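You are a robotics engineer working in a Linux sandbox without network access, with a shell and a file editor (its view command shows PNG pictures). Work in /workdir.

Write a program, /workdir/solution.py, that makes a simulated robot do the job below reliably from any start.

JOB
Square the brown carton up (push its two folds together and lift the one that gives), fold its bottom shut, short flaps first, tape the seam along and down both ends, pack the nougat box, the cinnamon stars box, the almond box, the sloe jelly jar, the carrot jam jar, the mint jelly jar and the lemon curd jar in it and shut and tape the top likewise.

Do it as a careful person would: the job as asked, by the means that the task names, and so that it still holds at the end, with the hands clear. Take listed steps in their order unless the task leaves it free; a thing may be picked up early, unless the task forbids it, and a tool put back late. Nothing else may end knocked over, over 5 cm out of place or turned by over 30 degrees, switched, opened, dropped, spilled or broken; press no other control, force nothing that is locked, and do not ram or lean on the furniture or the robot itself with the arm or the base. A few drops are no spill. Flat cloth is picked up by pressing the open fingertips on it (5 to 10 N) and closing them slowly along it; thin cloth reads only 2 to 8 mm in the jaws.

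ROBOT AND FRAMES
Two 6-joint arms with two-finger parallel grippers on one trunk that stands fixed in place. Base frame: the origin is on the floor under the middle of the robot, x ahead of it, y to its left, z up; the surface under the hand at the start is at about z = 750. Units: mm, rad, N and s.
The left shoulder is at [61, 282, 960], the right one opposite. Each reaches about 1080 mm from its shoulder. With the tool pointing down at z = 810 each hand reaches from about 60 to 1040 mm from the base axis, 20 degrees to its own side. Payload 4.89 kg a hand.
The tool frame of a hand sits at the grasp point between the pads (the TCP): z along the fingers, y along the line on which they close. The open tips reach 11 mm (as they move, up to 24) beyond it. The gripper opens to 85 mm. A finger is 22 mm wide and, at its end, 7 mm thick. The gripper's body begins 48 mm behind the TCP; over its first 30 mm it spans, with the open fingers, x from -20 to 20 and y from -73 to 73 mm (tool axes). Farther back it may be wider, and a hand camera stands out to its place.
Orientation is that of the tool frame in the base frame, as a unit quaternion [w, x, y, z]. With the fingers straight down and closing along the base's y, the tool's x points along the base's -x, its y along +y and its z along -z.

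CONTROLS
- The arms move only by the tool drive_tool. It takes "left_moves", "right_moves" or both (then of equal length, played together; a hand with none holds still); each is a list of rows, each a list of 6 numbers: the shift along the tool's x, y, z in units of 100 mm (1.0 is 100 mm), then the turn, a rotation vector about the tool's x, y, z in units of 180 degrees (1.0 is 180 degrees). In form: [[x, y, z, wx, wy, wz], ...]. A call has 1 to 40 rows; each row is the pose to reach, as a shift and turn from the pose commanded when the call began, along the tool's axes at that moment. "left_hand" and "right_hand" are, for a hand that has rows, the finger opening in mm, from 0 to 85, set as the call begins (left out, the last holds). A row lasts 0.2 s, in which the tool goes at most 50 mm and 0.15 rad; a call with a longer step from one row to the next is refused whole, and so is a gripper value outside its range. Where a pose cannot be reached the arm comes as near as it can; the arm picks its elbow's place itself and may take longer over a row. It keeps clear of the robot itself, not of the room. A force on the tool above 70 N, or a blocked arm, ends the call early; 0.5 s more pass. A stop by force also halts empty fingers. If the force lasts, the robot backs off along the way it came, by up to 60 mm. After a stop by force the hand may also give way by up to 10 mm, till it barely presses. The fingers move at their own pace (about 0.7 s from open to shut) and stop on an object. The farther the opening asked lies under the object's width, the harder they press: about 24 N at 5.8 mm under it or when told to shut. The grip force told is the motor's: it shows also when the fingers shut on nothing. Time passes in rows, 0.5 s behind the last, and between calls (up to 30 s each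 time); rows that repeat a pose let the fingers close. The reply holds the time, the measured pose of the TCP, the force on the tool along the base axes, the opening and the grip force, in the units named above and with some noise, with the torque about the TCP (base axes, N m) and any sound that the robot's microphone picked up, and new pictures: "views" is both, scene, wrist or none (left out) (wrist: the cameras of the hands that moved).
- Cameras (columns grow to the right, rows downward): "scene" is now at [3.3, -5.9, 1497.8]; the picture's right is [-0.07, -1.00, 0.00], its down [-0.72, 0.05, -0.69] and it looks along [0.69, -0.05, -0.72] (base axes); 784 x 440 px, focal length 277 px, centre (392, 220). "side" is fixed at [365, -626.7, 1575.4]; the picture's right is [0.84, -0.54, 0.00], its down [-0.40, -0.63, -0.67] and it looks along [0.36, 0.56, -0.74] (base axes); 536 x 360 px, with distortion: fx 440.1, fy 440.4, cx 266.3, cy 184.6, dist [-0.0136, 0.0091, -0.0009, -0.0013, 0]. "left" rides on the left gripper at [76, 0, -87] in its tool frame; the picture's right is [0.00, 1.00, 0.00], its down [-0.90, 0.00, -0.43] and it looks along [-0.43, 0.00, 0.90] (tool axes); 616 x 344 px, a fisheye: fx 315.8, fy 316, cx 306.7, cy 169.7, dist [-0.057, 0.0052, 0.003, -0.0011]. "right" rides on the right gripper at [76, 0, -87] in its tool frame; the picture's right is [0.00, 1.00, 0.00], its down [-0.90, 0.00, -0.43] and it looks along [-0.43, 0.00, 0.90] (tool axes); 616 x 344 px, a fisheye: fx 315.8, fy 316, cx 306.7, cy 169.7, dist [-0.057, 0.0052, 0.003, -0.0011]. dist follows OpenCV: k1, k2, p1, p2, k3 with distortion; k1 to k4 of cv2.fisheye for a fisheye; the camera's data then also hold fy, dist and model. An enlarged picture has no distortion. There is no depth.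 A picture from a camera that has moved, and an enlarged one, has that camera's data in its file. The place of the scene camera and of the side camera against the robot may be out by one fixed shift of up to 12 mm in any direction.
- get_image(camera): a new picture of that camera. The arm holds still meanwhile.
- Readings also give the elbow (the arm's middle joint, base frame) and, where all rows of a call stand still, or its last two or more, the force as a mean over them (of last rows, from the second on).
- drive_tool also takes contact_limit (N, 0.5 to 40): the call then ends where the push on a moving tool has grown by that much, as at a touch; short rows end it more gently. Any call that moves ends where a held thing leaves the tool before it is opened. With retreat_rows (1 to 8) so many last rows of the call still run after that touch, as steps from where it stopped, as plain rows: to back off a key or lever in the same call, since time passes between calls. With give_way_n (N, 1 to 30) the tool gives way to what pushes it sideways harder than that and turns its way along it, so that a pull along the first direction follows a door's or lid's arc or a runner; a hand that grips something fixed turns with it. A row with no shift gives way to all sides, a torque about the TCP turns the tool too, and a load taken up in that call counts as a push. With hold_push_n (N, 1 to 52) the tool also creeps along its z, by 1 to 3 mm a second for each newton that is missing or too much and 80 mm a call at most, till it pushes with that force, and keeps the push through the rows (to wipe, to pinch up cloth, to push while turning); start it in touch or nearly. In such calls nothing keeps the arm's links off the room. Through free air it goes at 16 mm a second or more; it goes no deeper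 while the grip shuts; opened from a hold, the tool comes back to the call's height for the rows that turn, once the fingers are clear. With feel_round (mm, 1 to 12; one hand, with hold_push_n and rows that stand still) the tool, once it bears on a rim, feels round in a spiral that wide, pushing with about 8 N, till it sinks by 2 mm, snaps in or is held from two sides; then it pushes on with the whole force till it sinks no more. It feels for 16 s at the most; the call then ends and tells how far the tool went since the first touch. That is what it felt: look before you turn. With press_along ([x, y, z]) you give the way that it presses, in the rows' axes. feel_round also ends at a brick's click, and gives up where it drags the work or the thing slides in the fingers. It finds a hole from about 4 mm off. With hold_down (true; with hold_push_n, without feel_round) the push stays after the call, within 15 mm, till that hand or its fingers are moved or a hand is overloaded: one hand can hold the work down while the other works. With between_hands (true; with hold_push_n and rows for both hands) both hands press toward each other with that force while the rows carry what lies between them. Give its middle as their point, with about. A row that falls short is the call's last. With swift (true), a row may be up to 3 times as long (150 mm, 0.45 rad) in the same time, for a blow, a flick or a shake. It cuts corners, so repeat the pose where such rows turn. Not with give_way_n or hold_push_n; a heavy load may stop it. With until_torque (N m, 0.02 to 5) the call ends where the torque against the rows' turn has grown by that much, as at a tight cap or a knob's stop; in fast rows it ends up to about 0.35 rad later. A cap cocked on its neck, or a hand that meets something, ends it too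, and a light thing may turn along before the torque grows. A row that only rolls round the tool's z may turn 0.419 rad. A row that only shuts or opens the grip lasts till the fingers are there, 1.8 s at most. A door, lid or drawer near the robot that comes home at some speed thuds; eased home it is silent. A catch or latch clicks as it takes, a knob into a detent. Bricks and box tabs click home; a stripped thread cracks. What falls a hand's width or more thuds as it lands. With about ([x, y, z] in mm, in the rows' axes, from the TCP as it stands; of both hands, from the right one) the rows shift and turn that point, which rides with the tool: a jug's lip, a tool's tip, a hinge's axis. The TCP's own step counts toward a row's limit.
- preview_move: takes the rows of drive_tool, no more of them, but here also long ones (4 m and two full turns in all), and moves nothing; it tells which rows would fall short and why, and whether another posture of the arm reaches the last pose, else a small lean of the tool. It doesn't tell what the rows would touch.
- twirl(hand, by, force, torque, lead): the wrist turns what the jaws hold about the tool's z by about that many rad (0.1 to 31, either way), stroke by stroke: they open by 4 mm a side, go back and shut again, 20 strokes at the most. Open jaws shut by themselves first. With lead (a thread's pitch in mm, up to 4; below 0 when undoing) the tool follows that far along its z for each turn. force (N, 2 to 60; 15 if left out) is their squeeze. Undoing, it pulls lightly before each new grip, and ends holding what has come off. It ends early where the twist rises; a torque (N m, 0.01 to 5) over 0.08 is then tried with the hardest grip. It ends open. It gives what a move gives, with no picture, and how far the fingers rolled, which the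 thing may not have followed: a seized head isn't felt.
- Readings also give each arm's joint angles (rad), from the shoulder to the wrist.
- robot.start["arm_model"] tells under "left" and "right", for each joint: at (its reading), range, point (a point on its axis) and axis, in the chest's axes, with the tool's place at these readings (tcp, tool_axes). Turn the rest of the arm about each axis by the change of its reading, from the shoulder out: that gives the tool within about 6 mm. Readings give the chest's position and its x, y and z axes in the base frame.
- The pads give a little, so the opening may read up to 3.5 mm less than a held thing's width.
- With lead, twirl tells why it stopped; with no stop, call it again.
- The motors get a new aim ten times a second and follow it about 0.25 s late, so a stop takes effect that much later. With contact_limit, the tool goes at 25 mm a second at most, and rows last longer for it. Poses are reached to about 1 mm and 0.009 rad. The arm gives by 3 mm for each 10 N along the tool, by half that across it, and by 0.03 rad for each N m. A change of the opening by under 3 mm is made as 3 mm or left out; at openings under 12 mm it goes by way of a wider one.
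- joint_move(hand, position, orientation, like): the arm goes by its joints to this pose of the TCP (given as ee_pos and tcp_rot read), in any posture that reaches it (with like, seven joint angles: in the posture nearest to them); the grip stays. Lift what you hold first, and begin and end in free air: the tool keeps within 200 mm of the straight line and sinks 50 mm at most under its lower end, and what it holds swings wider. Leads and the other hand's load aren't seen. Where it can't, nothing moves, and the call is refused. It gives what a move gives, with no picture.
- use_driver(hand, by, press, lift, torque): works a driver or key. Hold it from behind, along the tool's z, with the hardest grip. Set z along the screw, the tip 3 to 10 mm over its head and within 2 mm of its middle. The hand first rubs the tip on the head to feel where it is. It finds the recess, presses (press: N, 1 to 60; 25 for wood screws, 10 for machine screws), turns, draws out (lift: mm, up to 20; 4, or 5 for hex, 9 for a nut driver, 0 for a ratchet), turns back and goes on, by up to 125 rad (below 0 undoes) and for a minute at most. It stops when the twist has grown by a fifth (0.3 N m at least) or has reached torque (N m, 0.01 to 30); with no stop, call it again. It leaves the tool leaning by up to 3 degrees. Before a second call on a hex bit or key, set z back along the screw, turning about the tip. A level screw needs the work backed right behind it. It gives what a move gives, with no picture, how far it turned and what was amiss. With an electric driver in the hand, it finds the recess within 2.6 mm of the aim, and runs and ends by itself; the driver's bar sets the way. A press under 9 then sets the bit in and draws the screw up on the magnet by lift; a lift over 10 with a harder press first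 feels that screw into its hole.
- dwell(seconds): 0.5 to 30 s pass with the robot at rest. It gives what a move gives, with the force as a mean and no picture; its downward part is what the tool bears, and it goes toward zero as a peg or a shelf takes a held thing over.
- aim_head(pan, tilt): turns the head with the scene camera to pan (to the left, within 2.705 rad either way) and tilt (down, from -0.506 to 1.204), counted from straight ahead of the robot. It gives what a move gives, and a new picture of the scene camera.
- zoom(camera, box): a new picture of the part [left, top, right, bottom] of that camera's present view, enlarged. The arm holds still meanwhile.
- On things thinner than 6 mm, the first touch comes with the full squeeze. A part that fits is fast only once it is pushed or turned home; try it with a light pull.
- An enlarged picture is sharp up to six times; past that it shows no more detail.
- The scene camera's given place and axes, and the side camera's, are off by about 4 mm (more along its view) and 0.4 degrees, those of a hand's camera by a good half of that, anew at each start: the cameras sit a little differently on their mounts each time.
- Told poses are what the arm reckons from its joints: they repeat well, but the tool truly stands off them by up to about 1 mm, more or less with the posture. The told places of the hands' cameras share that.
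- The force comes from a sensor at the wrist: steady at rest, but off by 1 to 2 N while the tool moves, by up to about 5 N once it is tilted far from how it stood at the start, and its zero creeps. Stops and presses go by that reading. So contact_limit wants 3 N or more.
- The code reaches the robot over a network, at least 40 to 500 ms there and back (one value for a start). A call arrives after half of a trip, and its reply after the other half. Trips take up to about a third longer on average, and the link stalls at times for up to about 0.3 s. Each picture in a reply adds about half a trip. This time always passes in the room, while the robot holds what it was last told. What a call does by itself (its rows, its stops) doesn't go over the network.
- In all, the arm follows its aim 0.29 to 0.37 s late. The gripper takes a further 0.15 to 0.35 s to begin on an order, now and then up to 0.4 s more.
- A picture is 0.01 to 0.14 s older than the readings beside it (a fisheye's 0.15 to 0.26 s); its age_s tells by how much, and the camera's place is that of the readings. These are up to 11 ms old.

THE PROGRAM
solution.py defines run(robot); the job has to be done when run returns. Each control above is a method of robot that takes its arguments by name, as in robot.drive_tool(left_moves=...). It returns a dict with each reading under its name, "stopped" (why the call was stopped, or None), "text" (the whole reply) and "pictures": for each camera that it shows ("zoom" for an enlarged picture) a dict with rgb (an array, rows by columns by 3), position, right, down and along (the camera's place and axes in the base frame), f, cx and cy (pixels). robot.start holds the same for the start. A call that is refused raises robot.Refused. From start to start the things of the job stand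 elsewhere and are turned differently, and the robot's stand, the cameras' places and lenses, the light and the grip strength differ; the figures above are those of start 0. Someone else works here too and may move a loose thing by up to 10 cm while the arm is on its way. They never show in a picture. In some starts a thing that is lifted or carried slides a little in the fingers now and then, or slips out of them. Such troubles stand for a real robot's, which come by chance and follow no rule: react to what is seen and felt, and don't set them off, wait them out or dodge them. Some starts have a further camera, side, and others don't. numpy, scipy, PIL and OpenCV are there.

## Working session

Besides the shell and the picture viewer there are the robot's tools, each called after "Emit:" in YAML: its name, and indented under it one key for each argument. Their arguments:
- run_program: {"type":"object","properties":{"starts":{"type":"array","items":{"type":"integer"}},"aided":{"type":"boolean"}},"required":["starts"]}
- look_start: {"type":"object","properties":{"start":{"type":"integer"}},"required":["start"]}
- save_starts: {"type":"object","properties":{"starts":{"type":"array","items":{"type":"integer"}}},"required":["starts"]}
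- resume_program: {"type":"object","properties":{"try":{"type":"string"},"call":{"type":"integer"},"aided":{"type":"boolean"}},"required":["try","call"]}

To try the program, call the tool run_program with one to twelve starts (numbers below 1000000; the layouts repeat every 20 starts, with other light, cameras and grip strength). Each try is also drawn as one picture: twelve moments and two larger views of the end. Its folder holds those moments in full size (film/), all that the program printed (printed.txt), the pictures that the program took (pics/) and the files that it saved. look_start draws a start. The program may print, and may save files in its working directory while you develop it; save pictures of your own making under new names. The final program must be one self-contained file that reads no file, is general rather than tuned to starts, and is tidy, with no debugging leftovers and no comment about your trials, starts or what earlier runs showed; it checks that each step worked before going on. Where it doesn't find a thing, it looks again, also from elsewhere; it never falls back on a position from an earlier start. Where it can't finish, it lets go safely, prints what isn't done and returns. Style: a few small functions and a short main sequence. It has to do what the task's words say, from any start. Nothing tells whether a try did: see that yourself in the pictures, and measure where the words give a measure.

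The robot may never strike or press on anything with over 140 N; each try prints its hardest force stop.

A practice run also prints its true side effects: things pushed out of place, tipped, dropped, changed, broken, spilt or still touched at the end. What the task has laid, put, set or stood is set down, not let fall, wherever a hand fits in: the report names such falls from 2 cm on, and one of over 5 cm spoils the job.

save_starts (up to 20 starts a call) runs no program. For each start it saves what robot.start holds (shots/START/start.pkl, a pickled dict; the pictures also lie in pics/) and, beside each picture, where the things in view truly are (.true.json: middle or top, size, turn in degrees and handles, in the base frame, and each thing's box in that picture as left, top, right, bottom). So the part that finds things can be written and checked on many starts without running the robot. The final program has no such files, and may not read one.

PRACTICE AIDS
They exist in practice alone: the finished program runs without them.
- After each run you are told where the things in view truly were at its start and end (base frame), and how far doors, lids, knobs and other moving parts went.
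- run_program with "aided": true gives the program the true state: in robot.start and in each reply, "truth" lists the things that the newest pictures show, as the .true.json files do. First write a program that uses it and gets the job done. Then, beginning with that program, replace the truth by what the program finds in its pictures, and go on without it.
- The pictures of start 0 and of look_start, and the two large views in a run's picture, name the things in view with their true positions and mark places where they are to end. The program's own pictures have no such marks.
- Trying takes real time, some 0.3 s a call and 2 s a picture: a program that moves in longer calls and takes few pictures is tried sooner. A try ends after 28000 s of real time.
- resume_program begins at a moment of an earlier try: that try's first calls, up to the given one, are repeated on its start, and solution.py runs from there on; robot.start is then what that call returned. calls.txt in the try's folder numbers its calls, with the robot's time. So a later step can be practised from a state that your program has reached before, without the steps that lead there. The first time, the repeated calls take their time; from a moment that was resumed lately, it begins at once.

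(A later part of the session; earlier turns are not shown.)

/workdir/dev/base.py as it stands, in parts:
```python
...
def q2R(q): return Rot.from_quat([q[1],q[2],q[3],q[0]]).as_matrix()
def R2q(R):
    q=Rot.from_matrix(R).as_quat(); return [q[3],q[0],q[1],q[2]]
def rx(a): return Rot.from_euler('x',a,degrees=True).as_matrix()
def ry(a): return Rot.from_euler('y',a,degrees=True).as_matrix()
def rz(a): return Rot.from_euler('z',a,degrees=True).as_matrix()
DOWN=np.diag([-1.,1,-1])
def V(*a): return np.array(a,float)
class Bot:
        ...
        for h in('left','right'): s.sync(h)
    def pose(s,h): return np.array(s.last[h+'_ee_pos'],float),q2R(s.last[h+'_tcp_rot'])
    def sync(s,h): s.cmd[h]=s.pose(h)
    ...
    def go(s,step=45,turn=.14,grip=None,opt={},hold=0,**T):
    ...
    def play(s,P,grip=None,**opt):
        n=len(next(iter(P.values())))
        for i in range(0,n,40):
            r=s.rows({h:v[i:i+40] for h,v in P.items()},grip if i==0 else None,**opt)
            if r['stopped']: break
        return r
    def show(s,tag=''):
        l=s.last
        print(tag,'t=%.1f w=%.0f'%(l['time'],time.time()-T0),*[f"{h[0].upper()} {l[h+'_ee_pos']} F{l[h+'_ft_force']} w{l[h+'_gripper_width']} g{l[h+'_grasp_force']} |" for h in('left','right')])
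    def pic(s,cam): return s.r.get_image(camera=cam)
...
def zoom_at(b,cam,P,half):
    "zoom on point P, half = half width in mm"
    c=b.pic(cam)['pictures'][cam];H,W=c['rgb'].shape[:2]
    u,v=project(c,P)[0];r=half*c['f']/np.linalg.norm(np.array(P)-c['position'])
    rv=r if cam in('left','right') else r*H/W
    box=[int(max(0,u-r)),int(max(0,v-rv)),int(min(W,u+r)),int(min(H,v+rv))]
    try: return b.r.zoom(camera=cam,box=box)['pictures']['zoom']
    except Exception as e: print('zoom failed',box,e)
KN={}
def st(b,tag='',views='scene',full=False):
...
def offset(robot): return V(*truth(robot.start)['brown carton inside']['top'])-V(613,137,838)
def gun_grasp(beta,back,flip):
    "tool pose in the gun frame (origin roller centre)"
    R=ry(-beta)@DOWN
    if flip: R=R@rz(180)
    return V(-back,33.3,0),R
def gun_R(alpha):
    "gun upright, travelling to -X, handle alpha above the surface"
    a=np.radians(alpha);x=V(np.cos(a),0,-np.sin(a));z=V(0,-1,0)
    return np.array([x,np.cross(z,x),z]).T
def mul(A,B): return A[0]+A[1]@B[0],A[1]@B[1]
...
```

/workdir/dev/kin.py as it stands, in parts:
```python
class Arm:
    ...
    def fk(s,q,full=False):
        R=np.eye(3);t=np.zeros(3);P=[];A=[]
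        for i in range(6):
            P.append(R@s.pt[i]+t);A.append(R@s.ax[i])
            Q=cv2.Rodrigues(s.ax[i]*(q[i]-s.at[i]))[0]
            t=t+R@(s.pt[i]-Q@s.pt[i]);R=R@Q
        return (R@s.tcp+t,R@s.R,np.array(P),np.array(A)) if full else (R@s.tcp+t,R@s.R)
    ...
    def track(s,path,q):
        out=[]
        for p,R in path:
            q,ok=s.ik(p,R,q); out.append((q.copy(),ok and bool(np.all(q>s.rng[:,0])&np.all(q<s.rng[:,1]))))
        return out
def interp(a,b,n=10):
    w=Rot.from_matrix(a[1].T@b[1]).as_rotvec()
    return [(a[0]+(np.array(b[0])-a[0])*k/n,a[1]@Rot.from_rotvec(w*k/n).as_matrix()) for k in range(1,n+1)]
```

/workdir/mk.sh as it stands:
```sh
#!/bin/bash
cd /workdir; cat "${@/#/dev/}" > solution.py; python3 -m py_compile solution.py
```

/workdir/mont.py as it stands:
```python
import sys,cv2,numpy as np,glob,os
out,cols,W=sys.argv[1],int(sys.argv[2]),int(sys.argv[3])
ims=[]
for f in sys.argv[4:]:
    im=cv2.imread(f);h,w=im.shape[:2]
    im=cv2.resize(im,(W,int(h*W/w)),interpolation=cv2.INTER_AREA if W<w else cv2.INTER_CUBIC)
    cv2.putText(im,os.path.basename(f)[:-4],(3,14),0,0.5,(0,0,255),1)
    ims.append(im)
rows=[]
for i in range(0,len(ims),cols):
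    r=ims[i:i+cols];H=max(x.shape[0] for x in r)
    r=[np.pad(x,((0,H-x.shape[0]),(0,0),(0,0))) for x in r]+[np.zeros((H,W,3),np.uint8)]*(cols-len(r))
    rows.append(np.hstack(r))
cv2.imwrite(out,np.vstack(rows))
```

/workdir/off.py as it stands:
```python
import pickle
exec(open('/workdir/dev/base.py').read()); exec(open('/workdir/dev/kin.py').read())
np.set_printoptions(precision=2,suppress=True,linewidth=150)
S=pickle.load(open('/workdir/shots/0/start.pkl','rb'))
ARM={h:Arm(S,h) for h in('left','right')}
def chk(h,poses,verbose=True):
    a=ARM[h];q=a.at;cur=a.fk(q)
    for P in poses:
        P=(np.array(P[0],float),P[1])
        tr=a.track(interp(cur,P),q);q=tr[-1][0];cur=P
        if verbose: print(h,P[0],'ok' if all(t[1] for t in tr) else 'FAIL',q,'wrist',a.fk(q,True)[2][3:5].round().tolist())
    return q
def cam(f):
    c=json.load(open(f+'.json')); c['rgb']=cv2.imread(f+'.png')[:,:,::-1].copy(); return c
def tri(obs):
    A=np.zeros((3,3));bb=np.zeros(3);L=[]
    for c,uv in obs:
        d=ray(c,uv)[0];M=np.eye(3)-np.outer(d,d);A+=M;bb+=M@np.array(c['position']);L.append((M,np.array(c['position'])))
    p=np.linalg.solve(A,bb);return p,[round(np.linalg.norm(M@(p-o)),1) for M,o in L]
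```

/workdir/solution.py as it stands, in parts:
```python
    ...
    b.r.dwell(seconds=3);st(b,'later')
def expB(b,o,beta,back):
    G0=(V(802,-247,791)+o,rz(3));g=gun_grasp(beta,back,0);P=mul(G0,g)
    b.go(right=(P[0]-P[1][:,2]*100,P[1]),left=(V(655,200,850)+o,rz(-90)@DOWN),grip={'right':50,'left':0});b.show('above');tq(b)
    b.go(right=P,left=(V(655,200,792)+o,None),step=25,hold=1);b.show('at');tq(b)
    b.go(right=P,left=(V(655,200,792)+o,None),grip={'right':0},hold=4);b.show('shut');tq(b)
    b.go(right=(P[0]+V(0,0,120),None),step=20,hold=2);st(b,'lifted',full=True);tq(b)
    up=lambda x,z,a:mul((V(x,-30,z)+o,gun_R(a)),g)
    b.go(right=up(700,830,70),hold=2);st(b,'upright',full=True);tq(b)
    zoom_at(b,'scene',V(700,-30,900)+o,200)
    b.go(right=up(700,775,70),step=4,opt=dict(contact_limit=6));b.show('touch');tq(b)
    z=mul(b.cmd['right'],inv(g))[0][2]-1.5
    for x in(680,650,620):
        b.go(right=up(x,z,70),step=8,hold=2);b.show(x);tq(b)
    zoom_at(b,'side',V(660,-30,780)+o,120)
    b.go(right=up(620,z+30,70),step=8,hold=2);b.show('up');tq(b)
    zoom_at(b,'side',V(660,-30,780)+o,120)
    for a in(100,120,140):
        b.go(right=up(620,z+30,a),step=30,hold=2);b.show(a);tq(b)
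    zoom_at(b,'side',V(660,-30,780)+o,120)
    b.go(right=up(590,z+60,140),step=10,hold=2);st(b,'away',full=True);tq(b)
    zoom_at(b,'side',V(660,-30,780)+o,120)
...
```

Emit:
run_program:
  starts: [3,0,2]
  aided: true

```text
start 3: the program crashed; ended at 27 s after 14 calls; force stops 0; side effects: pc carton left bottom is still touched; picture: runs/009_start3/film.png
truly, at the start (base frame, mm): brown carton middle [555.0, 137.0, 764.0], turned -90.0 degrees; nougat box middle [554.0, -358.0, 792.0], turned 146.0 degrees; brown carton inside top [513.0, 137.0, 838.0], turned -90.0 degrees; cinnamon stars box middle [653.0, -330.0, 792.0], turned -90.0 degrees; almond box middle [715.0, -362.0, 792.0], turned 73.0 degrees; sloe jelly jar middle [574.0, 397.0, 794.0], turned 143.0 degrees; carrot jam jar middle [469.0, 359.0, 794.0], turned 117.0 degrees; mint jelly jar middle [706.0, 366.0, 794.0], turned 158.0 degrees; lemon curd jar middle [692.0, 292.0, 794.0], turned -84.0 degrees; red tape gun middle [558.0, -204.0, 791.0], turned 3.0 degrees; brown carton back wall middle [555.0, -8.0, 773.0], turned to 178.0 degrees (shut 90.0, open 0.0); brown carton back bottom flap middle [470.0, -7.0, 773.0], turned to 0.0 degrees (shut 90.0, open 0.0); brown carton back top flap middle [640.0, -8.0, 773.0], turned to 0.0 degrees (shut 90.0, open 0.0); brown carton left top flap middle [636.0, 170.0, 770.0], turned to 0.0 degrees (shut 90.0, open 0.0); parcel work board middle [565.0, 20.0, 756.0], turned -90.0 degrees; brown carton left wall middle [555.0, 170.0, 770.0], turned to 2.0 degrees (shut 90.0, open 0.0)
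truly, at the end (base frame, mm): brown carton middle [582.0, 138.0, 764.0], turned -94.0 degrees; nougat box middle [554.0, -358.0, 792.0], turned 146.0 degrees; brown carton inside top [540.0, 142.0, 838.0], turned -94.0 degrees; cinnamon stars box middle [653.0, -330.0, 792.0], turned -90.0 degrees; almond box middle [715.0, -362.0, 792.0], turned 73.0 degrees; sloe jelly jar middle [574.0, 397.0, 794.0], turned 143.0 degrees; carrot jam jar middle [469.0, 359.0, 794.0], turned 117.0 degrees; mint jelly jar middle [706.0, 366.0, 794.0], turned 158.0 degrees; lemon curd jar middle [692.0, 292.0, 794.0], turned -84.0 degrees; brown carton front bottom flap middle [497.0, 145.0, 764.0], turned to -0.0 degrees (shut 90.0, open 0.0); brown carton left bottom flap middle [504.0, 177.0, 770.0], turned to 0.5 degrees (shut 90.0, open 0.0); brown carton back bottom flap middle [487.0, 0.0, 773.0], turned to 0.0 degrees (shut 90.0, open 0.0); brown carton right wall middle [569.0, -39.0, 766.0], turned to 2.0 degrees (shut 90.0, open 0.0); red tape gun middle [559.0, -204.0, 791.0], turned 3.0 degrees; brown carton right bottom flap middle [488.0, -33.0, 766.0], turned to -0.0 degrees (shut 90.0, open 0.0); brown carton back wall middle [572.0, -6.0, 773.0], turned to 178.0 degrees (shut 90.0, open 0.0)
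truly, parts that move: brown carton back wall turns from 90 (shut) to 0 (open) degrees: 178 at the start, 124.4 to 178 on the way, 178 at the end; brown carton back bottom flap turns from 90 (shut) to 0 (open) degrees: 0 at the start, 0 to 0 on the way, 0 at the end; brown carton back top flap turns from 90 (shut) to 0 (open) degrees: 0 at the start, 0 to 0 on the way, 0 at the end; brown carton left top flap turns from 90 (shut) to 0 (open) degrees: 0 at the start, 0 to 0 on the way, 0 at the end; brown carton left wall turns from 90 (shut) to 0 (open) degrees: 2 at the start, 2 to 55.6 on the way, 2 at the end; brown carton left bottom flap turns from 90 (shut) to 0 (open) degrees: 0 at the start, 0 to 0.5 on the way, 0.5 at the end; brown carton front bottom flap turns from 90 (shut) to 0 (open) degrees: -0 at the start, -0 to -0 on the way, -0 at the end; brown carton right bottom flap turns from 90 (shut) to 0 (open) degrees: -0 at the start, -0 to -0 on the way, -0 at the end
pressed t=7.9 w=39 L [535.1, 253.2, 788.7] F[-0.8, 34.9, 2.6] w0.0 g22.8 | R [535.5, -122.0, 788.7] F[-2.4, -34.9, 4.4] w0.0 g23.7 |
58 t=13.3 w=106 L [534.5, 258.4, 787.2] F[0.1, 3.3, -0.4] w0.0 g22.8 | R [534.9, -51.1, 906.6] F[-0.7, -4.6, 1.9] w0.0 g22.6 |
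      carton[555, 141, 764] y-90 t0 carton inside[512, 141, 838] y-90 t lw=56[555, 206, 827] Kw=124
rel t=15.5 w=122 L [535.0, 260.4, 787.8] F[0.0, -0.2, 0.0] w0.0 g25.2 | R [535.0, -108.5, 865.8] F[-0.7, -0.1, 0.4] w0.0 g26.3 |
      carton[555, 141, 764] y-90 t0 carton inside[513, 141, 838] y-90 t lw=18[556, 178, 789] Kw=162
pin t=26.4 w=175 L [447.3, 117.5, 791.3] F[-5.5, 2.9, 10.9] w0.0 g23.2 | R [534.7, -108.3, 865.9] F[-0.1, -0.7, -0.5] w0.0 g27.2 |
      carton[582, 138, 764] y-94 t0 carton inside[540, 142, 838] y-94 t Kw=178 lw=2[585, 171, 770]
Traceback (most recent call last):
  File "solution.py", line 180, in run
    elif o[0]<-50: expA(b,o)
                   ~~~~^^^^^
  File "solution.py", line 153, in expA
    b.play({'right':[Rp(x) for x in list(range(a0,a+1,5))+[a,a]]});st(b,a)
    ~~~~~~^^^^^^^^^^^^^^^^^^^^^^^^^^^^^^^^^^^^^^^^^^^^^^^^^^^^^^^^
  File "solution.py", line 43, in play
    r=s.rows({h:v[i:i+40] for h,v in P.items()},grip if i==0 else None,**opt)
  File "solution.py", line 24, in rows
    s.last=s.r.drive_tool(**a,**kw)
           ~~~~~~~~~~~~~~^^^^^^^^^^
Refused: row 1 steps farther than a row can; nothing moved

start 0: the program ran to its end; ended at 45 s after 27 calls; force stops 0; side effects: pc carton left is still touched; pc gun is still touched; picture: runs/009_start0/film.png
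truly, at the start (base frame, mm): nougat box middle [594.0, -335.0, 792.0], turned 165.0 degrees; brown carton inside top [613.0, 137.0, 838.0], turned -90.0 degrees; cinnamon stars box middle [753.0, -330.0, 792.0], turned -90.0 degrees; almond box middle [819.0, -330.0, 792.0], turned -90.0 degrees; sloe jelly jar middle [831.0, 365.0, 794.0], turned 56.0 degrees; carrot jam jar middle [630.0, 303.0, 794.0], turned -90.0 degrees; mint jelly jar middle [750.0, 404.0, 794.0], turned 24.0 degrees; lemon curd jar middle [631.0, 372.0, 794.0], turned -166.0 degrees; brown carton left bottom flap middle [574.0, 170.0, 770.0], turned to 0.2 degrees (shut 90.0, open 0.0); brown carton left wall middle [655.0, 170.0, 770.0], turned to 2.0 degrees (shut 90.0, open 0.0); brown carton front bottom flap middle [570.0, 138.0, 764.0], turned to -0.1 degrees (shut 90.0, open 0.0); brown carton left top flap middle [736.0, 170.0, 770.0], turned to 0.2 degrees (shut 90.0, open 0.0); brown carton front top flap middle [740.0, 138.0, 764.0], turned to -0.1 degrees (shut 90.0, open 0.0); parcel work board middle [665.0, 20.0, 756.0], turned -90.0 degrees; brown carton back bottom flap middle [570.0, -7.0, 773.0], turned to 0.2 degrees (shut 90.0, open 0.0); brown carton back wall middle [655.0, -7.0, 773.0], turned to 178.0 degrees (shut 90.0, open 0.0)
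truly, at the end (base frame, mm): nougat box middle [594.0, -335.0, 792.0], turned 165.0 degrees; brown carton inside top [614.0, 137.0, 838.0], turned -90.0 degrees; cinnamon stars box middle [753.0, -330.0, 792.0], turned -90.0 degrees; almond box middle [819.0, -330.0, 792.0], turned -90.0 degrees; sloe jelly jar middle [831.0, 365.0, 794.0], turned 56.0 degrees; carrot jam jar middle [630.0, 303.0, 794.0], turned -90.0 degrees; mint jelly jar middle [750.0, 404.0, 794.0], turned 24.0 degrees; lemon curd jar middle [631.0, 372.0, 794.0], turned -166.0 degrees; brown carton left wall middle [656.0, 170.0, 770.0], turned to 2.0 degrees (shut 90.0, open 0.0); brown carton left bottom flap middle [575.0, 170.0, 770.0], turned to 0.2 degrees (shut 90.0, open 0.0); red tape gun middle [723.0, -25.0, 894.0], turned 168.0 degrees; brown carton left top flap middle [737.0, 169.0, 770.0], turned to 0.2 degrees (shut 90.0, open 0.0); brown carton front bottom flap middle [571.0, 138.0, 764.0], turned to 0.0 degrees (shut 90.0, open 0.0); brown carton front top flap middle [741.0, 137.0, 764.0], turned to 0.1 degrees (shut 90.0, open 0.0); brown carton back top flap middle [740.0, -8.0, 773.0], turned to 0.2 degrees (shut 90.0, open 0.0); parcel work board middle [665.0, 20.0, 756.0], turned -90.0 degrees
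truly, parts that move: brown carton left bottom flap turns from 90 (shut) to 0 (open) degrees: 0.2 at the start, 0.2 to 0.2 on the way, 0.2 at the end; brown carton left wall turns from 90 (shut) to 0 (open) degrees: 2 at the start, 2 to 2 on the way, 2 at the end; brown carton front bottom flap turns from 90 (shut) to 0 (open) degrees: -0.1 at the start, -0.1 to 0 on the way, 0 at the end; brown carton left top flap turns from 90 (shut) to 0 (open) degrees: 0.2 at the start, 0.2 to 0.2 on the way, 0.2 at the end; brown carton front top flap turns from 90 (shut) to 0 (open) degrees: -0.1 at the start, -0.1 to 0.1 on the way, 0.1 at the end; brown carton back bottom flap turns from 90 (shut) to 0 (open) degrees: 0.2 at the start, 0.2 to 0.2 on the way, 0.2 at the end; brown carton back wall turns from 90 (shut) to 0 (open) degrees: 178 at the start, 178 to 178 on the way, 178 at the end; brown carton right bottom flap turns from 90 (shut) to 0 (open) degrees: -0.2 at the start, -0.2 to -0.1 on the way, -0.1 at the end
ape gun[661, -204, 903] y3.0 t10 h[[570.0, -226.0, 920.0]] ltf=0[736, 170, 770] lbf=0[574, 170, 770] ftf=0[740, 137, 764] fbf=0[570, 137, 764] Kw=178[655, -7, 773]
     torque [-0.31, 0.36, -0.11] []
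upright t=16.0 w=115 L [655.2, 199.8, 794.5] F[0.1, 0.0, 6.8] w0.0 g14.2 | R [664.1, -30.2, 1024.3] F[-0.2, 0.2, -6.2] w22.0 g24.3 |
      carton inside[613, 137, 838] y-90 t lw=2[655, 170, 770] red tape gun[700, -23, 977] y28.0 t100 h[[652.0, -40.0, 1057.0]] ltf=0[736, 170, 770] lbf=0[574, 170, 770] ftf=0[740, 137, 764] fbf=0[570, 137, 764] Kw=178[655, -7, 773]
     torque [0.14, 0.05, 0.01] []
STOP stopped in row 13 (right hand): the force on the tool changed by as much as was asked; the commanded pose now lies on the row's line, as far along as the tool got
touch t=21.4 w=155 L [655.2, 199.8, 794.8] F[0.1, -0.4, 2.5] w0.0 g13.8 | R [664.5, -29.7, 984.7] F[-0.2, -0.2, -4.5] w22.0 g24.2 |
     torque [0.22, -0.05, 0.04] []
680 t=23.4 w=174 L [655.1, 200.0, 795.1] F[0.2, -0.3, 2.6] w0.0 g14.0 | R [644.3, -30.9, 984.6] F[0.7, -0.3, 0.2] w22.0 g23.8 |
     torque [0.31, -0.35, 0.04] []
650 t=25.6 w=193 L [655.1, 200.0, 795.1] F[0.4, -0.3, 2.7] w0.0 g14.6 | R [614.6, -30.3, 984.8] F[0.8, 0.0, 1.0] w22.0 g24.3 |
     torque [0.24, -0.35, 0.03] []
620 t=27.9 w=210 L [655.1, 200.0, 795.1] F[0.4, -0.5, 2.8] w0.0 g14.1 | R [584.7, -30.9, 984.8] F[1.5, -0.6, 0.7] w22.0 g23.7 |
     torque [0.34, -0.27, 0.13] []
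up t=31.4 w=239 L [655.1, 200.0, 794.7] F[-0.3, -0.3, 1.7] w0.0 g14.2 | R [584.8, -30.3, 1013.3] F[0.4, -0.7, -6.8] w22.0 g23.8 |
     torque [0.27, 0.08, 0.09] []
100 t=35.2 w=270 L [655.1, 200.0, 794.7] F[-0.1, -0.1, 2.2] w0.0 g14.2 | R [687.0, -30.1, 1005.0] F[-0.1, -1.7, -6.2] w22.0 g23.9 |
     torque [0.28, -0.01, 0.01] []
120 t=37.3 w=287 L [655.2, 199.9, 794.7] F[-0.1, -0.8, 1.3] w0.0 g14.1 | R [746.6, -30.2, 970.0] F[0.4, -1.4, -7.0] w22.0 g23.5 |
     torque [0.35, -0.02, 0.05] []
140 t=39.3 w=305 L [655.2, 199.9, 794.7] F[-0.2, -0.5, 1.8] w0.0 g13.5 | R [790.4, -30.6, 917.6] F[0.5, -1.6, -7.5] w22.0 g24.2 |
     torque [0.41, -0.06, 0.02] []
away t=43.0 w=343 L [655.1, 200.1, 794.7] F[-0.3, 0.3, 2.0] w0.0 g13.9 | R [760.6, -30.8, 947.5] F[1.1, -1.0, -7.9] w22.0 g24.3 |
      carton inside[614, 137, 838] y-90 t lw=2[656, 170, 770] lbf=0[575, 170, 770] red tape gun[723, -25, 894] y168.0 t96 h[[783.0, -39.0, 966.0]] ltf=0[737, 169, 770] fbf=0[571, 138, 764] ftf=0[741, 137, 764] Ktf=0[740, -8, 773] rtf=-0[736, -41, 766]
     torque [0.45, -0.01, 0.12] []

start 2: the program ran to its end; ended at 42 s after 27 calls; force stops 0; side effects: pc carton left is still touched; pc gun is still touched; picture: runs/009_start2/film.png
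truly, at the start (base frame, mm): nougat box middle [518.0, -278.0, 792.0], turned 94.0 degrees; brown carton inside top [513.0, 187.0, 838.0], turned -90.0 degrees; cinnamon stars box middle [722.0, -316.0, 792.0], turned 164.0 degrees; almond box middle [582.0, -311.0, 792.0], turned 52.0 degrees; sloe jelly jar middle [634.0, 432.0, 794.0], turned -26.0 degrees; carrot jam jar middle [461.0, 399.0, 794.0], turned 116.0 degrees; mint jelly jar middle [572.0, 333.0, 794.0], turned -60.0 degrees; lemon curd jar middle [726.0, 327.0, 794.0], turned 147.0 degrees; brown carton left bottom flap middle [474.0, 220.0, 770.0], turned to 0.0 degrees (shut 90.0, open 0.0); red tape gun middle [559.0, -154.0, 791.0], turned 3.0 degrees; brown carton left wall middle [555.0, 220.0, 770.0], turned to 2.0 degrees (shut 90.0, open 0.0); brown carton front bottom flap middle [470.0, 187.0, 764.0], turned to -0.0 degrees (shut 90.0, open 0.0); brown carton left top flap middle [636.0, 220.0, 770.0], turned to 0.0 degrees (shut 90.0, open 0.0); brown carton back wall middle [555.0, 43.0, 773.0], turned to 178.0 degrees (shut 90.0, open 0.0); brown carton front top flap middle [640.0, 187.0, 764.0], turned to -0.0 degrees (shut 90.0, open 0.0); brown carton back bottom flap middle [470.0, 43.0, 773.0], turned to 0.0 degrees (shut 90.0, open 0.0)
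truly, at the end (base frame, mm): nougat box middle [518.0, -278.0, 792.0], turned 93.0 degrees; brown carton inside top [514.0, 187.0, 838.0], turned -90.0 degrees; cinnamon stars box middle [722.0, -316.0, 792.0], turned 164.0 degrees; almond box middle [582.0, -311.0, 792.0], turned 52.0 degrees; sloe jelly jar middle [634.0, 432.0, 794.0], turned -26.0 degrees; carrot jam jar middle [461.0, 399.0, 794.0], turned 116.0 degrees; mint jelly jar middle [572.0, 333.0, 794.0], turned -60.0 degrees; lemon curd jar middle [726.0, 327.0, 794.0], turned 147.0 degrees; brown carton left wall middle [556.0, 220.0, 770.0], turned to 2.0 degrees (shut 90.0, open 0.0); brown carton left bottom flap middle [475.0, 220.0, 770.0], turned to 0.0 degrees (shut 90.0, open 0.0); brown carton left top flap middle [637.0, 219.0, 770.0], turned to 0.0 degrees (shut 90.0, open 0.0); red tape gun middle [631.0, 20.0, 897.0], turned 180.0 degrees; brown carton front bottom flap middle [471.0, 188.0, 764.0], turned to 0.0 degrees (shut 90.0, open 0.0); brown carton front top flap middle [641.0, 187.0, 764.0], turned to 0.0 degrees (shut 90.0, open 0.0); parcel work board middle [565.0, 70.0, 756.0], turned -90.0 degrees; brown carton back top flap middle [640.0, 42.0, 773.0], turned to 0.0 degrees (shut 90.0, open 0.0)
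truly, parts that move: brown carton left bottom flap turns from 90 (shut) to 0 (open) degrees: 0 at the start, 0 to 0 on the way, 0 at the end; brown carton left wall turns from 90 (shut) to 0 (open) degrees: 2 at the start, 2 to 2 on the way, 2 at the end; brown carton front bottom flap turns from 90 (shut) to 0 (open) degrees: -0 at the start, -0 to -0 on the way, 0 at the end; brown carton left top flap turns from 90 (shut) to 0 (open) degrees: 0 at the start, 0 to 0 on the way, 0 at the end; brown carton back wall turns from 90 (shut) to 0 (open) degrees: 178 at the start, 178 to 178 on the way, 178 at the end; brown carton front top flap turns from 90 (shut) to 0 (open) degrees: -0 at the start, -0 to -0 on the way, 0 at the end; brown carton back bottom flap turns from 90 (shut) to 0 (open) degrees: 0 at the start, 0 to 0 on the way, 0 at the end; brown carton back top flap turns from 90 (shut) to 0 (open) degrees: 0 at the start, 0 to 0 on the way, 0 at the end
 lw=2[555, 220, 770] lbf=0[474, 220, 770] ltf=0[636, 220, 770] red tape gun[558, -154, 910] y3.0 t0 h[[466.0, -176.0, 910.0]] fbf=0[470, 187, 764] ftf=0[640, 187, 764] Kw=178[555, 43, 773]
     torque [-0.08, 0.14, -0.01] []
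upright t=15.2 w=105 L [555.2, 250.0, 794.7] F[-1.4, 0.7, 7.9] w0.0 g19.2 | R [555.8, 20.1, 1048.6] F[-2.7, 2.0, -6.2] w22.1 g28.6 |
      carton inside[513, 187, 838] y-90 t lw=2[555, 220, 770] lbf=0[474, 220, 770] ltf=0[636, 220, 770] red tape gun[599, 21, 980] y1.0 t90 h[[551.0, 20.0, 1062.0]] fbf=0[470, 187, 764] ftf=0[640, 187, 764] Kw=178[555, 43, 773]
     torque [0.1, -0.19, -0.37] []
STOP stopped in row 14 (right hand): the force on the tool changed by as much as was asked; the commanded pose now lies on the row's line, as far along as the tool got
touch t=20.1 w=140 L [555.3, 250.0, 795.0] F[-0.9, 0.7, 1.3] w0.0 g19.2 | R [555.6, 19.9, 1005.2] F[-1.8, 2.2, -3.9] w22.1 g28.8 |
     torque [0.0, -0.22, -0.29] []
680 t=22.1 w=154 L [555.3, 250.2, 795.0] F[-0.8, 0.7, 1.1] w0.0 g19.5 | R [536.8, 19.6, 1005.1] F[-1.4, 2.3, -2.9] w22.1 g28.3 |
     torque [0.05, -0.31, -0.28] []
650 t=24.3 w=169 L [555.3, 250.2, 795.0] F[-0.6, 0.6, 1.4] w0.0 g18.4 | R [506.3, 19.9, 1005.0] F[-1.2, 2.3, -1.6] w22.1 g28.7 |
     torque [-0.05, -0.33, -0.28] []
620 t=26.4 w=183 L [555.3, 250.2, 795.0] F[-0.6, 0.6, 1.5] w0.0 g18.8 | R [476.5, 19.3, 1004.8] F[-0.7, 1.7, -2.0] w22.1 g28.9 |
     torque [0.04, -0.29, -0.2] []
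up t=29.8 w=208 L [555.3, 250.2, 794.8] F[-0.9, 0.4, 0.9] w0.0 g19.1 | R [476.5, 20.1, 1034.0] F[-2.4, 2.0, -7.1] w22.1 g28.7 |
     torque [0.2, -0.19, -0.36] []
100 t=33.1 w=232 L [555.4, 250.3, 794.8] F[-0.7, 0.5, 1.0] w0.0 g19.1 | R [591.6, 19.7, 1026.0] F[-2.9, 2.7, -5.7] w22.1 g29.2 |
     torque [-0.02, -0.35, -0.27] []
120 t=35.2 w=249 L [555.3, 250.1, 794.8] F[-0.6, 0.1, 1.0] w0.0 g18.8 | R [658.5, 19.6, 988.9] F[-3.9, 3.6, -6.4] w22.1 g29.1 |
     torque [-0.01, -0.46, -0.24] []
140 t=37.2 w=263 L [555.4, 250.2, 794.8] F[-1.1, 0.6, 1.8] w0.0 g18.7 | R [709.9, 19.6, 931.6] F[-4.0, 4.0, -7.7] w22.1 g28.9 |
     torque [0.22, -0.38, -0.13] []
away t=40.5 w=292 L [555.3, 250.2, 794.8] F[-1.1, 0.8, 1.7] w0.0 g18.7 | R [680.4, 19.9, 961.5] F[-3.1, 3.5, -8.6] w22.1 g29.1 |
      carton inside[514, 187, 838] y-90 t lw=2[556, 220, 770] lbf=0[475, 220, 770] ltf=0[637, 219, 770] red tape gun[631, 20, 897] y180.0 t90 h[[691.0, 20.0, 971.0]] fbf=0[471, 188, 764] ftf=0[641, 187, 764] Ktf=0[640, 42, 773]
     torque [0.36, -0.23, -0.1] []
```

```bash
cd /workdir; ls -d runs/* | tail -3
```

```text
runs/009_start0
runs/009_start2
runs/009_start3
```

```bash
cd /workdir; python3 mont.py v/a.png 5 400 runs/009_start0/pics/*zoom.png runs/009_start2/pics/*zoom.png; head -9 runs/009_start0/printed.txt | cut -c1-160;  head -9 runs/009_start2/printed.txt | cut -c1-160
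```

```text
above t=3.3 w=11 L [655.4, 199.6, 850.4] F[-0.2, 0.3, 0.3] w0.0 g19.0 | R [555.4, -226.3, 877.3] F[-1.5, 0.7, 2.4] w50.4 g0.0 |
     torque [-0.09, -0.03, -0.03] []
at t=5.6 w=19 L [655.1, 199.9, 794.5] F[-0.5, 0.4, 7.2] w0.0 g14.1 | R [605.0, -223.8, 790.4] F[-1.0, 1.7, 1.8] w50.4 g0.1 |
     torque [-0.21, 0.0, -0.11] []
shut t=8.4 w=37 L [655.1, 199.9, 794.6] F[-0.1, 0.3, 6.9] w0.0 g13.9 | R [604.7, -223.9, 790.6] F[-2.1, 2.0, 2.4] w22.0 g23.3 |
     torque [-0.44, 0.01, -0.09] []
lifted t=11.1 w=66 L [655.1, 199.9, 794.5] F[-0.3, 0.3, 7.2] w0.0 g14.7 | R [605.2, -224.0, 910.1] F[-0.3, 1.7, -2.5] w22.0 g23.0 |
      carton inside[613, 137, 838] y-90 t lw=2[655, 170, 770] red tape gun[661, -204, 903] y3.0 t10 h[[570.0, -226.0, 920.0]] ltf=0[736, 170, 770] lbf=0[574, 17
     torque [-0.31, 0.36, -0.11] []
above t=3.3 w=11 L [554.9, 249.9, 849.9] F[-0.3, 0.7, 0.6] w0.0 g23.3 | R [409.8, -179.1, 861.1] F[0.2, -0.6, -1.6] w50.3 g0.0 |
     torque [0.04, -0.16, 0.06] []
at t=5.2 w=20 L [555.1, 250.1, 794.7] F[-1.9, 1.0, 8.0] w0.0 g18.7 | R [480.7, -175.1, 791.0] F[-0.6, -0.7, -1.6] w50.3 g0.0 |
     torque [0.07, -0.22, 0.07] []
shut t=7.8 w=36 L [555.1, 250.1, 794.7] F[-2.2, 0.8, 8.1] w0.0 g19.5 | R [480.2, -175.4, 791.1] F[-0.7, -0.6, -1.7] w22.1 g28.9 |
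     torque [0.02, -0.16, 0.02] []
lifted t=10.3 w=62 L [555.2, 250.1, 794.7] F[-1.7, 1.1, 7.9] w0.0 g18.7 | R [480.1, -175.7, 910.6] F[-0.2, -0.1, -6.8] w22.1 g28.6 |
      carton inside[513, 187, 838] y-90 t lw=2[555, 220, 770] lbf=0[474, 220, 770] ltf=0[636, 220, 770] red tape gun[558, -154, 910] y3.0 t0 h[[466.0, -176.0, 9
     torque [-0.08, 0.14, -0.01] []
```

View /workdir/v/a.png

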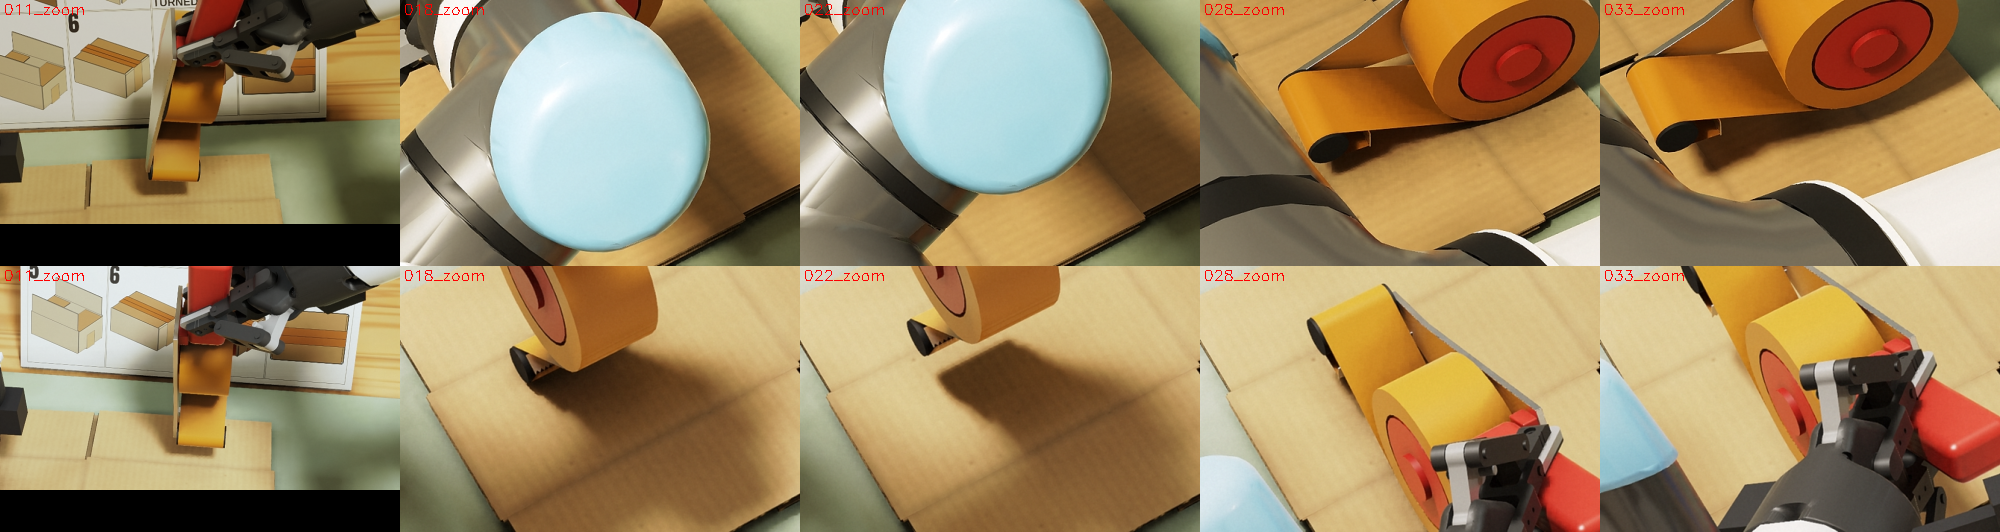

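```bash
cd /workdir; cat > dev/sq.py <<'E'
def square(b,X,yB,amax):
    RR=rz(90)@DOWN;RL=rz(-90)@DOWN
    def Rp(a,sq,yA=None):
        t=np.radians(a);R=rx(-np.interp(a,[0,8,25,50,90,115],[0,0,15,25,38,45]))@RR
        y=yB if yA is None else yA-145*np.cos(t)
        return V(X,y-2*np.sin(t)+sq,766+145*np.sin(t)+(2 if a>60 else 0))-R@V(-11,0,14),R
    def Lp(a,sq,yA=None):
        t=np.radians(a);tau=np.interp(a,[0,60,115],[0,0,50]);R=rx(-tau)@RL
        h=22*np.sin(np.radians(tau))-2
        y=(yB+145*np.cos(t) if yA is None else yA)+210
        y+=4*np.sin(t) if a<70 else 4/np.sin(t)-h/np.tan(t)
        return V(X,y-sq,766+h)-R@V(-11,0,24),R
    r0,l0=Rp(2,-4)[0],Lp(2,-4)[0]
    b.go(right=(r0+V(0,0,140),RR),left=(l0+V(0,0,140),RL),grip={'left':0,'right':0})
    Z=(100,55,25,8,2,0)
    P={'right':[(V(r0[0],r0[1],788+z),RR) for z in Z],'left':[(V(l0[0],l0[1],788+z),RL) for z in Z]}
    for s in(0,4,8,11,11): P['right'].append((V(X,yB-11+s,788),RR));P['left'].append(Lp(2,s))
    b.play(P);b.show('pressed')
    sq=lambda a:np.interp(a,[0,6,14,30],[11,10,5,0])
    A=[3.7,4.3,5,6,7,8,10,12,14,17,21,25,30]+list(np.linspace(36,amax,int((amax-36)/6)+2))+[amax]
    b.play({'right':[Rp(x,sq(x)) for x in A],'left':[Lp(x,sq(x)) for x in A]})
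    st(b,amax)
    yA=yB+145*np.cos(np.radians(amax))
    A=np.arange(amax-7,40,-7)
    b.play({'right':[Rp(x,-2*i,yA) for i,x in enumerate(A)]})
    return st(b,'rel')
def pinch(c,a,side,s,turn=np.eye(3),pitch=30):
    "hand pose on a short bottom flap; c tube centre, turn: rotation from the lying attitude"
    t=np.radians(a);d=V(0,-np.cos(t),np.sin(t));n=V(0,np.sin(t),np.cos(t));p=np.radians(pitch)
    z=np.cos(p)*V(1,0,0)-np.sin(p)*d;x=-np.sin(p)*V(1,0,0)-np.cos(p)*d
    return c+turn@(V(-99,105*side,0)+d*(s-72.5)+n*2*side),turn@np.array([x,np.cross(z,x),z]).T
E
cat > dev/e1.py <<'E'
def run(robot):
    b=Bot(robot);o=offset(robot);o[2]=0
    T=square(b,635+o[0],-113+o[1],112)
    a=KN['brown carton left wall']['now'];ins=KN['brown carton inside']['top']
    c=V(ins[0]+42,ins[1]-72.5*np.cos(np.radians(a)),766+72.5*np.sin(np.radians(a)))
    print(a,c)
    H={'left':1,'right':-1};S={'left':90,'right':75}
    b.go(left=(b.cmd['left'][0]+V(-20,50,50),None),right=(b.cmd['right'][0]+V(-20,-20,80),None))
    P={h:pinch(c,a,H[h],S[h]) for h in H}
    b.go(left=(V(P['left'][0][0]-70,b.cmd['left'][0][1],930),rz(-45)@ry(-30)@DOWN),right=(V(P['right'][0][0]-70,P['right'][0][1],970),ry(-30)@rz(45)@DOWN),grip={'left':60,'right':60})
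    b.go(**{h:(P[h][0]-P[h][1][:,2]*60,P[h][1]) for h in H});b.show('pre')
    b.go(**P,step=20);b.show('in')
    b.go(**P,grip={'left':0,'right':0},hold=2);st(b,'pinched',full=True)
    robot.get_image(camera='side')
    cu=V(c[0]-30,c[1],762+121+15)
    b.play({h:[pinch(c+(cu+V(0,0,15)-c)*min(1,k/8),a+(90-a)*k/14,H[h],S[h],ry(90*max(0,k-2)/12)) for k in range(1,15)] for h in H})
    st(b,'up',full=True)
    b.play({h:[pinch(cu,x,H[h],S[h],ry(90)) for x in(97,104,111,118,125,130,130,130)] for h in H})
    st(b,'over');tq(b);tq(b,'left')
    b.play({h:[pinch(cu-V(0,0,min(14,k*3)),x,H[h],S[h],ry(90)) for k,x in enumerate((123,116,109,102,95,90,90,90))] for h in H})
    st(b,'down');tq(b);tq(b,'left')
    b.go(**{h:(None,None) for h in H},grip={'left':50,'right':50},hold=2)
    b.go(**{h:(b.cmd[h][0]+V(0,0,70),None) for h in H})
    st(b,'free',full=True)
    robot.get_image(camera='side')
E
cat >> dev/base.py <<'E'
def tq(b,h='right'): print('     torque',b.last[h+'_ft_torque'],[l for l in b.last['text'].split('\n') if 'sound' in l.lower() or 'heard' in l.lower()])
E
./mk.sh base.py sq.py e1.py
cat > fake.py <<'E'
"kinematic dry run of solution.py: checks row limits and reach, no physics"
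import sys,pickle,json,runpy
exec(open('/workdir/off.py').read())
class Refused(Exception): pass
class Fake:
    Refused=Refused
    def __init__(s,n):
        s.start=pickle.load(open(f'/workdir/shots/{n}/start.pkl','rb'));T={}
        for c in('scene','left','right','side'):
            for t in json.load(open(f'/workdir/shots/{n}/pics/000_{c}.true.json'))['things']: T[t['name']]=t
        s.start['truth']=list(T.values());s.arm={h:Arm(s.start,h) for h in('left','right')}
        s.q={h:s.arm[h].at.copy() for h in s.arm};s.P={h:(np.array(s.start[h+'_ee_pos']),q2R(s.start[h+'_tcp_rot'])) for h in s.arm}
        s.t=0;s.n=0;s.w={h:85 for h in s.arm};s.hook=None
    def reply(s):
        r=dict(s.start);r['time']=s.t;s.n+=1
        for h in s.arm:
            r[h+'_ee_pos']=s.P[h][0].round(1).tolist();r[h+'_tcp_rot']=R2q(s.P[h][1]);r[h+'_gripper_width']=s.w[h]
            q=s.q[h];r[h+'_joint angles']=[q[0],q[1],0,*q[2:]]
        if s.hook: s.hook(s,r)
        return r
    def drive_tool(s,**k):
        P0=dict(s.P);n=len(k.get('left_moves') or k['right_moves']);assert n<=40;bad={};dmin=1e9;zmin=1e9
        lim=3 if k.get('swift') else 1
        for i in range(n):
            for h in s.arm:
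                if h+'_moves' not in k: continue
                m=np.array(k[h+'_moves'][i]);p=P0[h][0]+P0[h][1]@m[:3]*100;R=P0[h][1]@Rot.from_rotvec(m[3:]*np.pi).as_matrix()
                w=Rot.from_matrix(s.P[h][1].T@R).as_rotvec()
                if np.linalg.norm(p-s.P[h][0])>50*lim or (np.linalg.norm(w)>.15*lim and not(np.hypot(*w[:2])<1e-3 and abs(w[2])<.419)): print('  !! ROW TOO LONG call',s.n+1,h,i,np.linalg.norm(p-s.P[h][0]),np.linalg.norm(w))
                s.P[h]=(p,R);(q,ok),=s.arm[h].track([(p,R)],s.q[h]);s.q[h]=q
                if not ok or abs(np.sin(q[4]))<.25: bad[h]=(i,ok,q)
                s.w[h]=k.get(h+'_hand',s.w[h])
            L={}
            for h in s.arm:
                p,R,J,A=s.arm[h].fk(s.q[h],True);w3=J[5]-R[:,2]*100
                pts=[J[2],J[3],J[4],w3,p-R[:,2]*110]
                L[h]=np.vstack([np.linspace(a,c,6) for a,c in zip(pts,pts[1:])]);zmin=min(zmin,L[h][:,2].min())
            dmin=min(dmin,np.linalg.norm(L['left'][:,None]-L['right'][None],axis=2).min())
        if bad: print('  !! REACH call',s.n+1,bad)
        if dmin<125 or zmin<830: print('  !! near call',s.n+1,'arms %.0f low %.0f'%(dmin,zmin))
        s.t+=n*.2+.8;return s.reply()
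    def __getattr__(s,name):
        def f(**k): s.t+=k.get('seconds',.5);return s.reply()
        return f
if __name__=='__main__':
    F=Fake(int(sys.argv[1]))
    if len(sys.argv)>2: exec(sys.argv[2])
    runpy.run_path('/workdir/solution.py')['run'](F);print('time',F.t,'calls',F.n)
E
python3 fake.py 3 "
def hk(s,r):
    for t in r['truth']:
        if t['name']=='brown carton left wall': t['now']=65
        if t['name']=='brown carton inside' and s.n>3: t['top']=[513,-62,838]
F.hook=hk" | grep -v '^     ' | cut -c1-200
```

```text
pressed t=6.2 w=0 L [535.0, 242.1, 788.0] F[0.0, 0.0, 0.0] w0.0 g0.1 | R [535.0, -113.0, 788.0] F[0.0, 0.0, 0.0] w0.0 g0.0 |
112 t=12.6 w=0 L [535.0, 77.8, 788.4] F[0.0, 0.0, 0.0] w0.0 g0.1 | R [535.0, -113.0, 920.1] F[0.0, 0.0, 0.0] w0.0 g0.0 |
rel t=15.9 w=0 L [535.0, 77.8, 788.4] F[0.0, 0.0, 0.0] w0.0 g0.1 | R [535.0, -299.4, 880.1] F[0.0, 0.0, 0.0] w0.0 g0.0 |
65 [555.   -92.64 831.71]
  !! REACH call 9 {'right': (8, False, array([0.15, 1.02, 2.82, 4.94, 1.49, 0.45]))}
pre t=22.6 w=0 L [404.0, -5.9, 875.6] F[0.0, 0.0, 0.0] w60.0 g0.1 | R [404.0, -213.2, 860.3] F[0.0, 0.0, 0.0] w60.0 g0.0 |
  !! REACH call 10 {'right': (2, False, array([0.17, 0.97, 2.7 , 4.77, 1.51, 0.46]))}
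in t=24.2 w=0 L [456.0, 6.8, 848.4] F[0.0, 0.0, 0.0] w60.0 g0.1 | R [456.0, -200.5, 833.1] F[0.0, 0.0, 0.0] w60.0 g0.0 |
pinched t=25.6 w=0 L [456.0, 6.8, 848.4] F[0.0, 0.0, 0.0] w0.0 g0.1 | R [456.0, -200.5, 833.1] F[0.0, 0.0, 0.0] w0.0 g0.0 |
up t=30.2 w=0 L [542.5, 14.4, 1012.0] F[0.0, 0.0, 0.0] w0.0 g0.1 | R [527.5, -199.6, 1012.0] F[0.0, 0.0, 0.0] w0.0 g0.0 |
over t=33.1 w=0 L [537.1, 25.1, 997.0] F[0.0, 0.0, 0.0] w0.0 g0.1 | R [528.2, -197.6, 997.0] F[0.0, 0.0, 0.0] w0.0 g0.0 |
down t=36.0 w=0 L [542.5, 14.4, 983.0] F[0.0, 0.0, 0.0] w0.0 g0.1 | R [527.5, -199.6, 983.0] F[0.0, 0.0, 0.0] w0.0 g0.0 |
free t=39.1 w=0 L [542.5, 14.4, 1053.0] F[0.0, 0.0, 0.0] w50.0 g0.1 | R [527.5, -199.6, 1053.0] F[0.0, 0.0, 0.0] w50.0 g0.0 |
time 40.1 calls 23
```

```bash
cd /workdir; python3 - <<'E'
s=open('dev/sq.py').read()
s=s.replace("y=yB if yA is None else yA-145*np.cos(t)","y=(Ay(a) if yA is None else yA)-145*np.cos(t)")
s=s.replace("y=(yB+145*np.cos(t) if yA is None else yA)+210","y=Ay(a)+210")
s=s.replace("    def Rp(a,sq,yA=None):","    def Ay(a): return yB+145*np.cos(np.radians(min(a,55)))\n    def Rp(a,sq,yA=None):")
s=s.replace("yA=yB+145*np.cos(np.radians(amax))","yA=Ay(amax)").replace("[0,60,115],[0,0,50]","[0,55,90],[0,0,26]").replace("pitch=30","pitch=45").replace("np.arange(amax-7,40,-7)","np.arange(amax-7,30,-7)")
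open('dev/sq.py','w').write(s)
s=open('dev/e1.py').read()
s=s.replace("-113+o[1],112)","-113+o[1],92)").replace("S={'left':90,'right':75}","S={'left':85,'right':60}")
open('dev/e1.py','w').write(s)
E
./mk.sh base.py sq.py e1.py
python3 fake.py 3 "
def hk(s,r):
    for t in r['truth']:
        if t['name']=='brown carton left wall': t['now']=50
        if t['name']=='brown carton inside' and s.n>3: t['top']=[513,75,838]
F.hook=hk" | grep -v '^     ' | cut -c1-200
```

```text
pressed t=6.2 w=0 L [535.0, 242.1, 788.0] F[0.0, 0.0, 0.0] w0.0 g0.1 | R [535.0, -113.0, 788.0] F[0.0, 0.0, 0.0] w0.0 g0.0 |
92 t=12.0 w=0 L [535.0, 204.8, 790.4] F[0.0, 0.0, 0.0] w0.0 g0.1 | R [535.0, -26.6, 930.7] F[0.0, 0.0, 0.0] w0.0 g0.0 |
rel t=14.9 w=0 L [535.0, 204.8, 790.4] F[0.0, 0.0, 0.0] w0.0 g0.1 | R [535.0, -168.0, 868.1] F[0.0, 0.0, 0.0] w0.0 g0.0 |
50 [555.    28.4  821.54]
pre t=21.8 w=0 L [413.6, 99.6, 864.9] F[0.0, 0.0, 0.0] w60.0 g0.1 | R [413.6, -97.4, 843.2] F[0.0, 0.0, 0.0] w60.0 g0.0 |
in t=23.2 w=0 L [456.0, 126.9, 832.4] F[0.0, 0.0, 0.0] w60.0 g0.1 | R [456.0, -70.1, 810.7] F[0.0, 0.0, 0.0] w60.0 g0.0 |
pinched t=24.6 w=0 L [456.0, 126.9, 832.4] F[0.0, 0.0, 0.0] w0.0 g0.1 | R [456.0, -70.1, 810.7] F[0.0, 0.0, 0.0] w0.0 g0.0 |
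up t=29.2 w=0 L [537.5, 135.4, 1012.0] F[0.0, 0.0, 0.0] w0.0 g0.1 | R [512.5, -78.6, 1012.0] F[0.0, 0.0, 0.0] w0.0 g0.0 |
over t=32.1 w=0 L [533.3, 143.0, 997.0] F[0.0, 0.0, 0.0] w0.0 g0.1 | R [516.7, -86.2, 997.0] F[0.0, 0.0, 0.0] w0.0 g0.0 |
down t=35.0 w=0 L [537.5, 135.4, 983.0] F[0.0, 0.0, 0.0] w0.0 g0.1 | R [512.5, -78.6, 983.0] F[0.0, 0.0, 0.0] w0.0 g0.0 |
free t=38.1 w=0 L [537.5, 135.4, 1053.0] F[0.0, 0.0, 0.0] w50.0 g0.1 | R [512.5, -78.6, 1053.0] F[0.0, 0.0, 0.0] w50.0 g0.0 |
time 39.1 calls 23
```

```bash
cd /workdir; python3 - <<'E'
s=open('dev/e1.py').read()
s=s.replace("def run(robot):\n    b=Bot(robot);o=offset(robot);o[2]=0\n",'''def expB(b,o,beta,back):
    G0=(V(802,-247,791)+o,rz(3));g=gun_grasp(beta,back,0);P=mul(G0,g)
    b.go(right=(P[0]-P[1][:,2]*100,P[1]),left=(V(500,500,1100),None),grip={'right':50})
    b.go(right=P,step=25,hold=1)
    b.go(right=P,grip={'right':0},hold=3)
    b.go(right=(P[0]+V(0,0,120),None),step=30)
    up=lambda x,z,a:mul((V(x,170,z)+o,gun_R(a)),g)
    b.go(right=up(665,810,60),hold=1);b.show('upright')
    b.go(right=up(665,779,60),step=8,hold=2);b.show('touch');tq(b)
    b.go(right=up(645,779,60),step=5,hold=2);b.show('roll');tq(b)
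    b.go(right=up(645,775,60),step=2,hold=2);b.show('touch');tq(b)
    b.go(right=up(600,775,60),step=8,hold=2);b.show('roll');tq(b)
    b.go(right=up(570,775,50),step=8,hold=2);b.show('roll');tq(b)
    zoom_at(b,'side',V(620,170,780)+o,120)
    b.go(right=up(550,810,50),step=8,hold=2);st(b,'up',full=True);tq(b)
    zoom_at(b,'side',V(620,170,780)+o,120)
def run(robot):
    b=Bot(robot);o=offset(robot);o[2]=0
    if o[1]>20: return expB(b,o,45,220)
''')
open('dev/e1.py','w').write(s)
E
./mk.sh base.py sq.py e1.py;python3 fake.py 2 | grep '!!'
```

```text
(no output)
```

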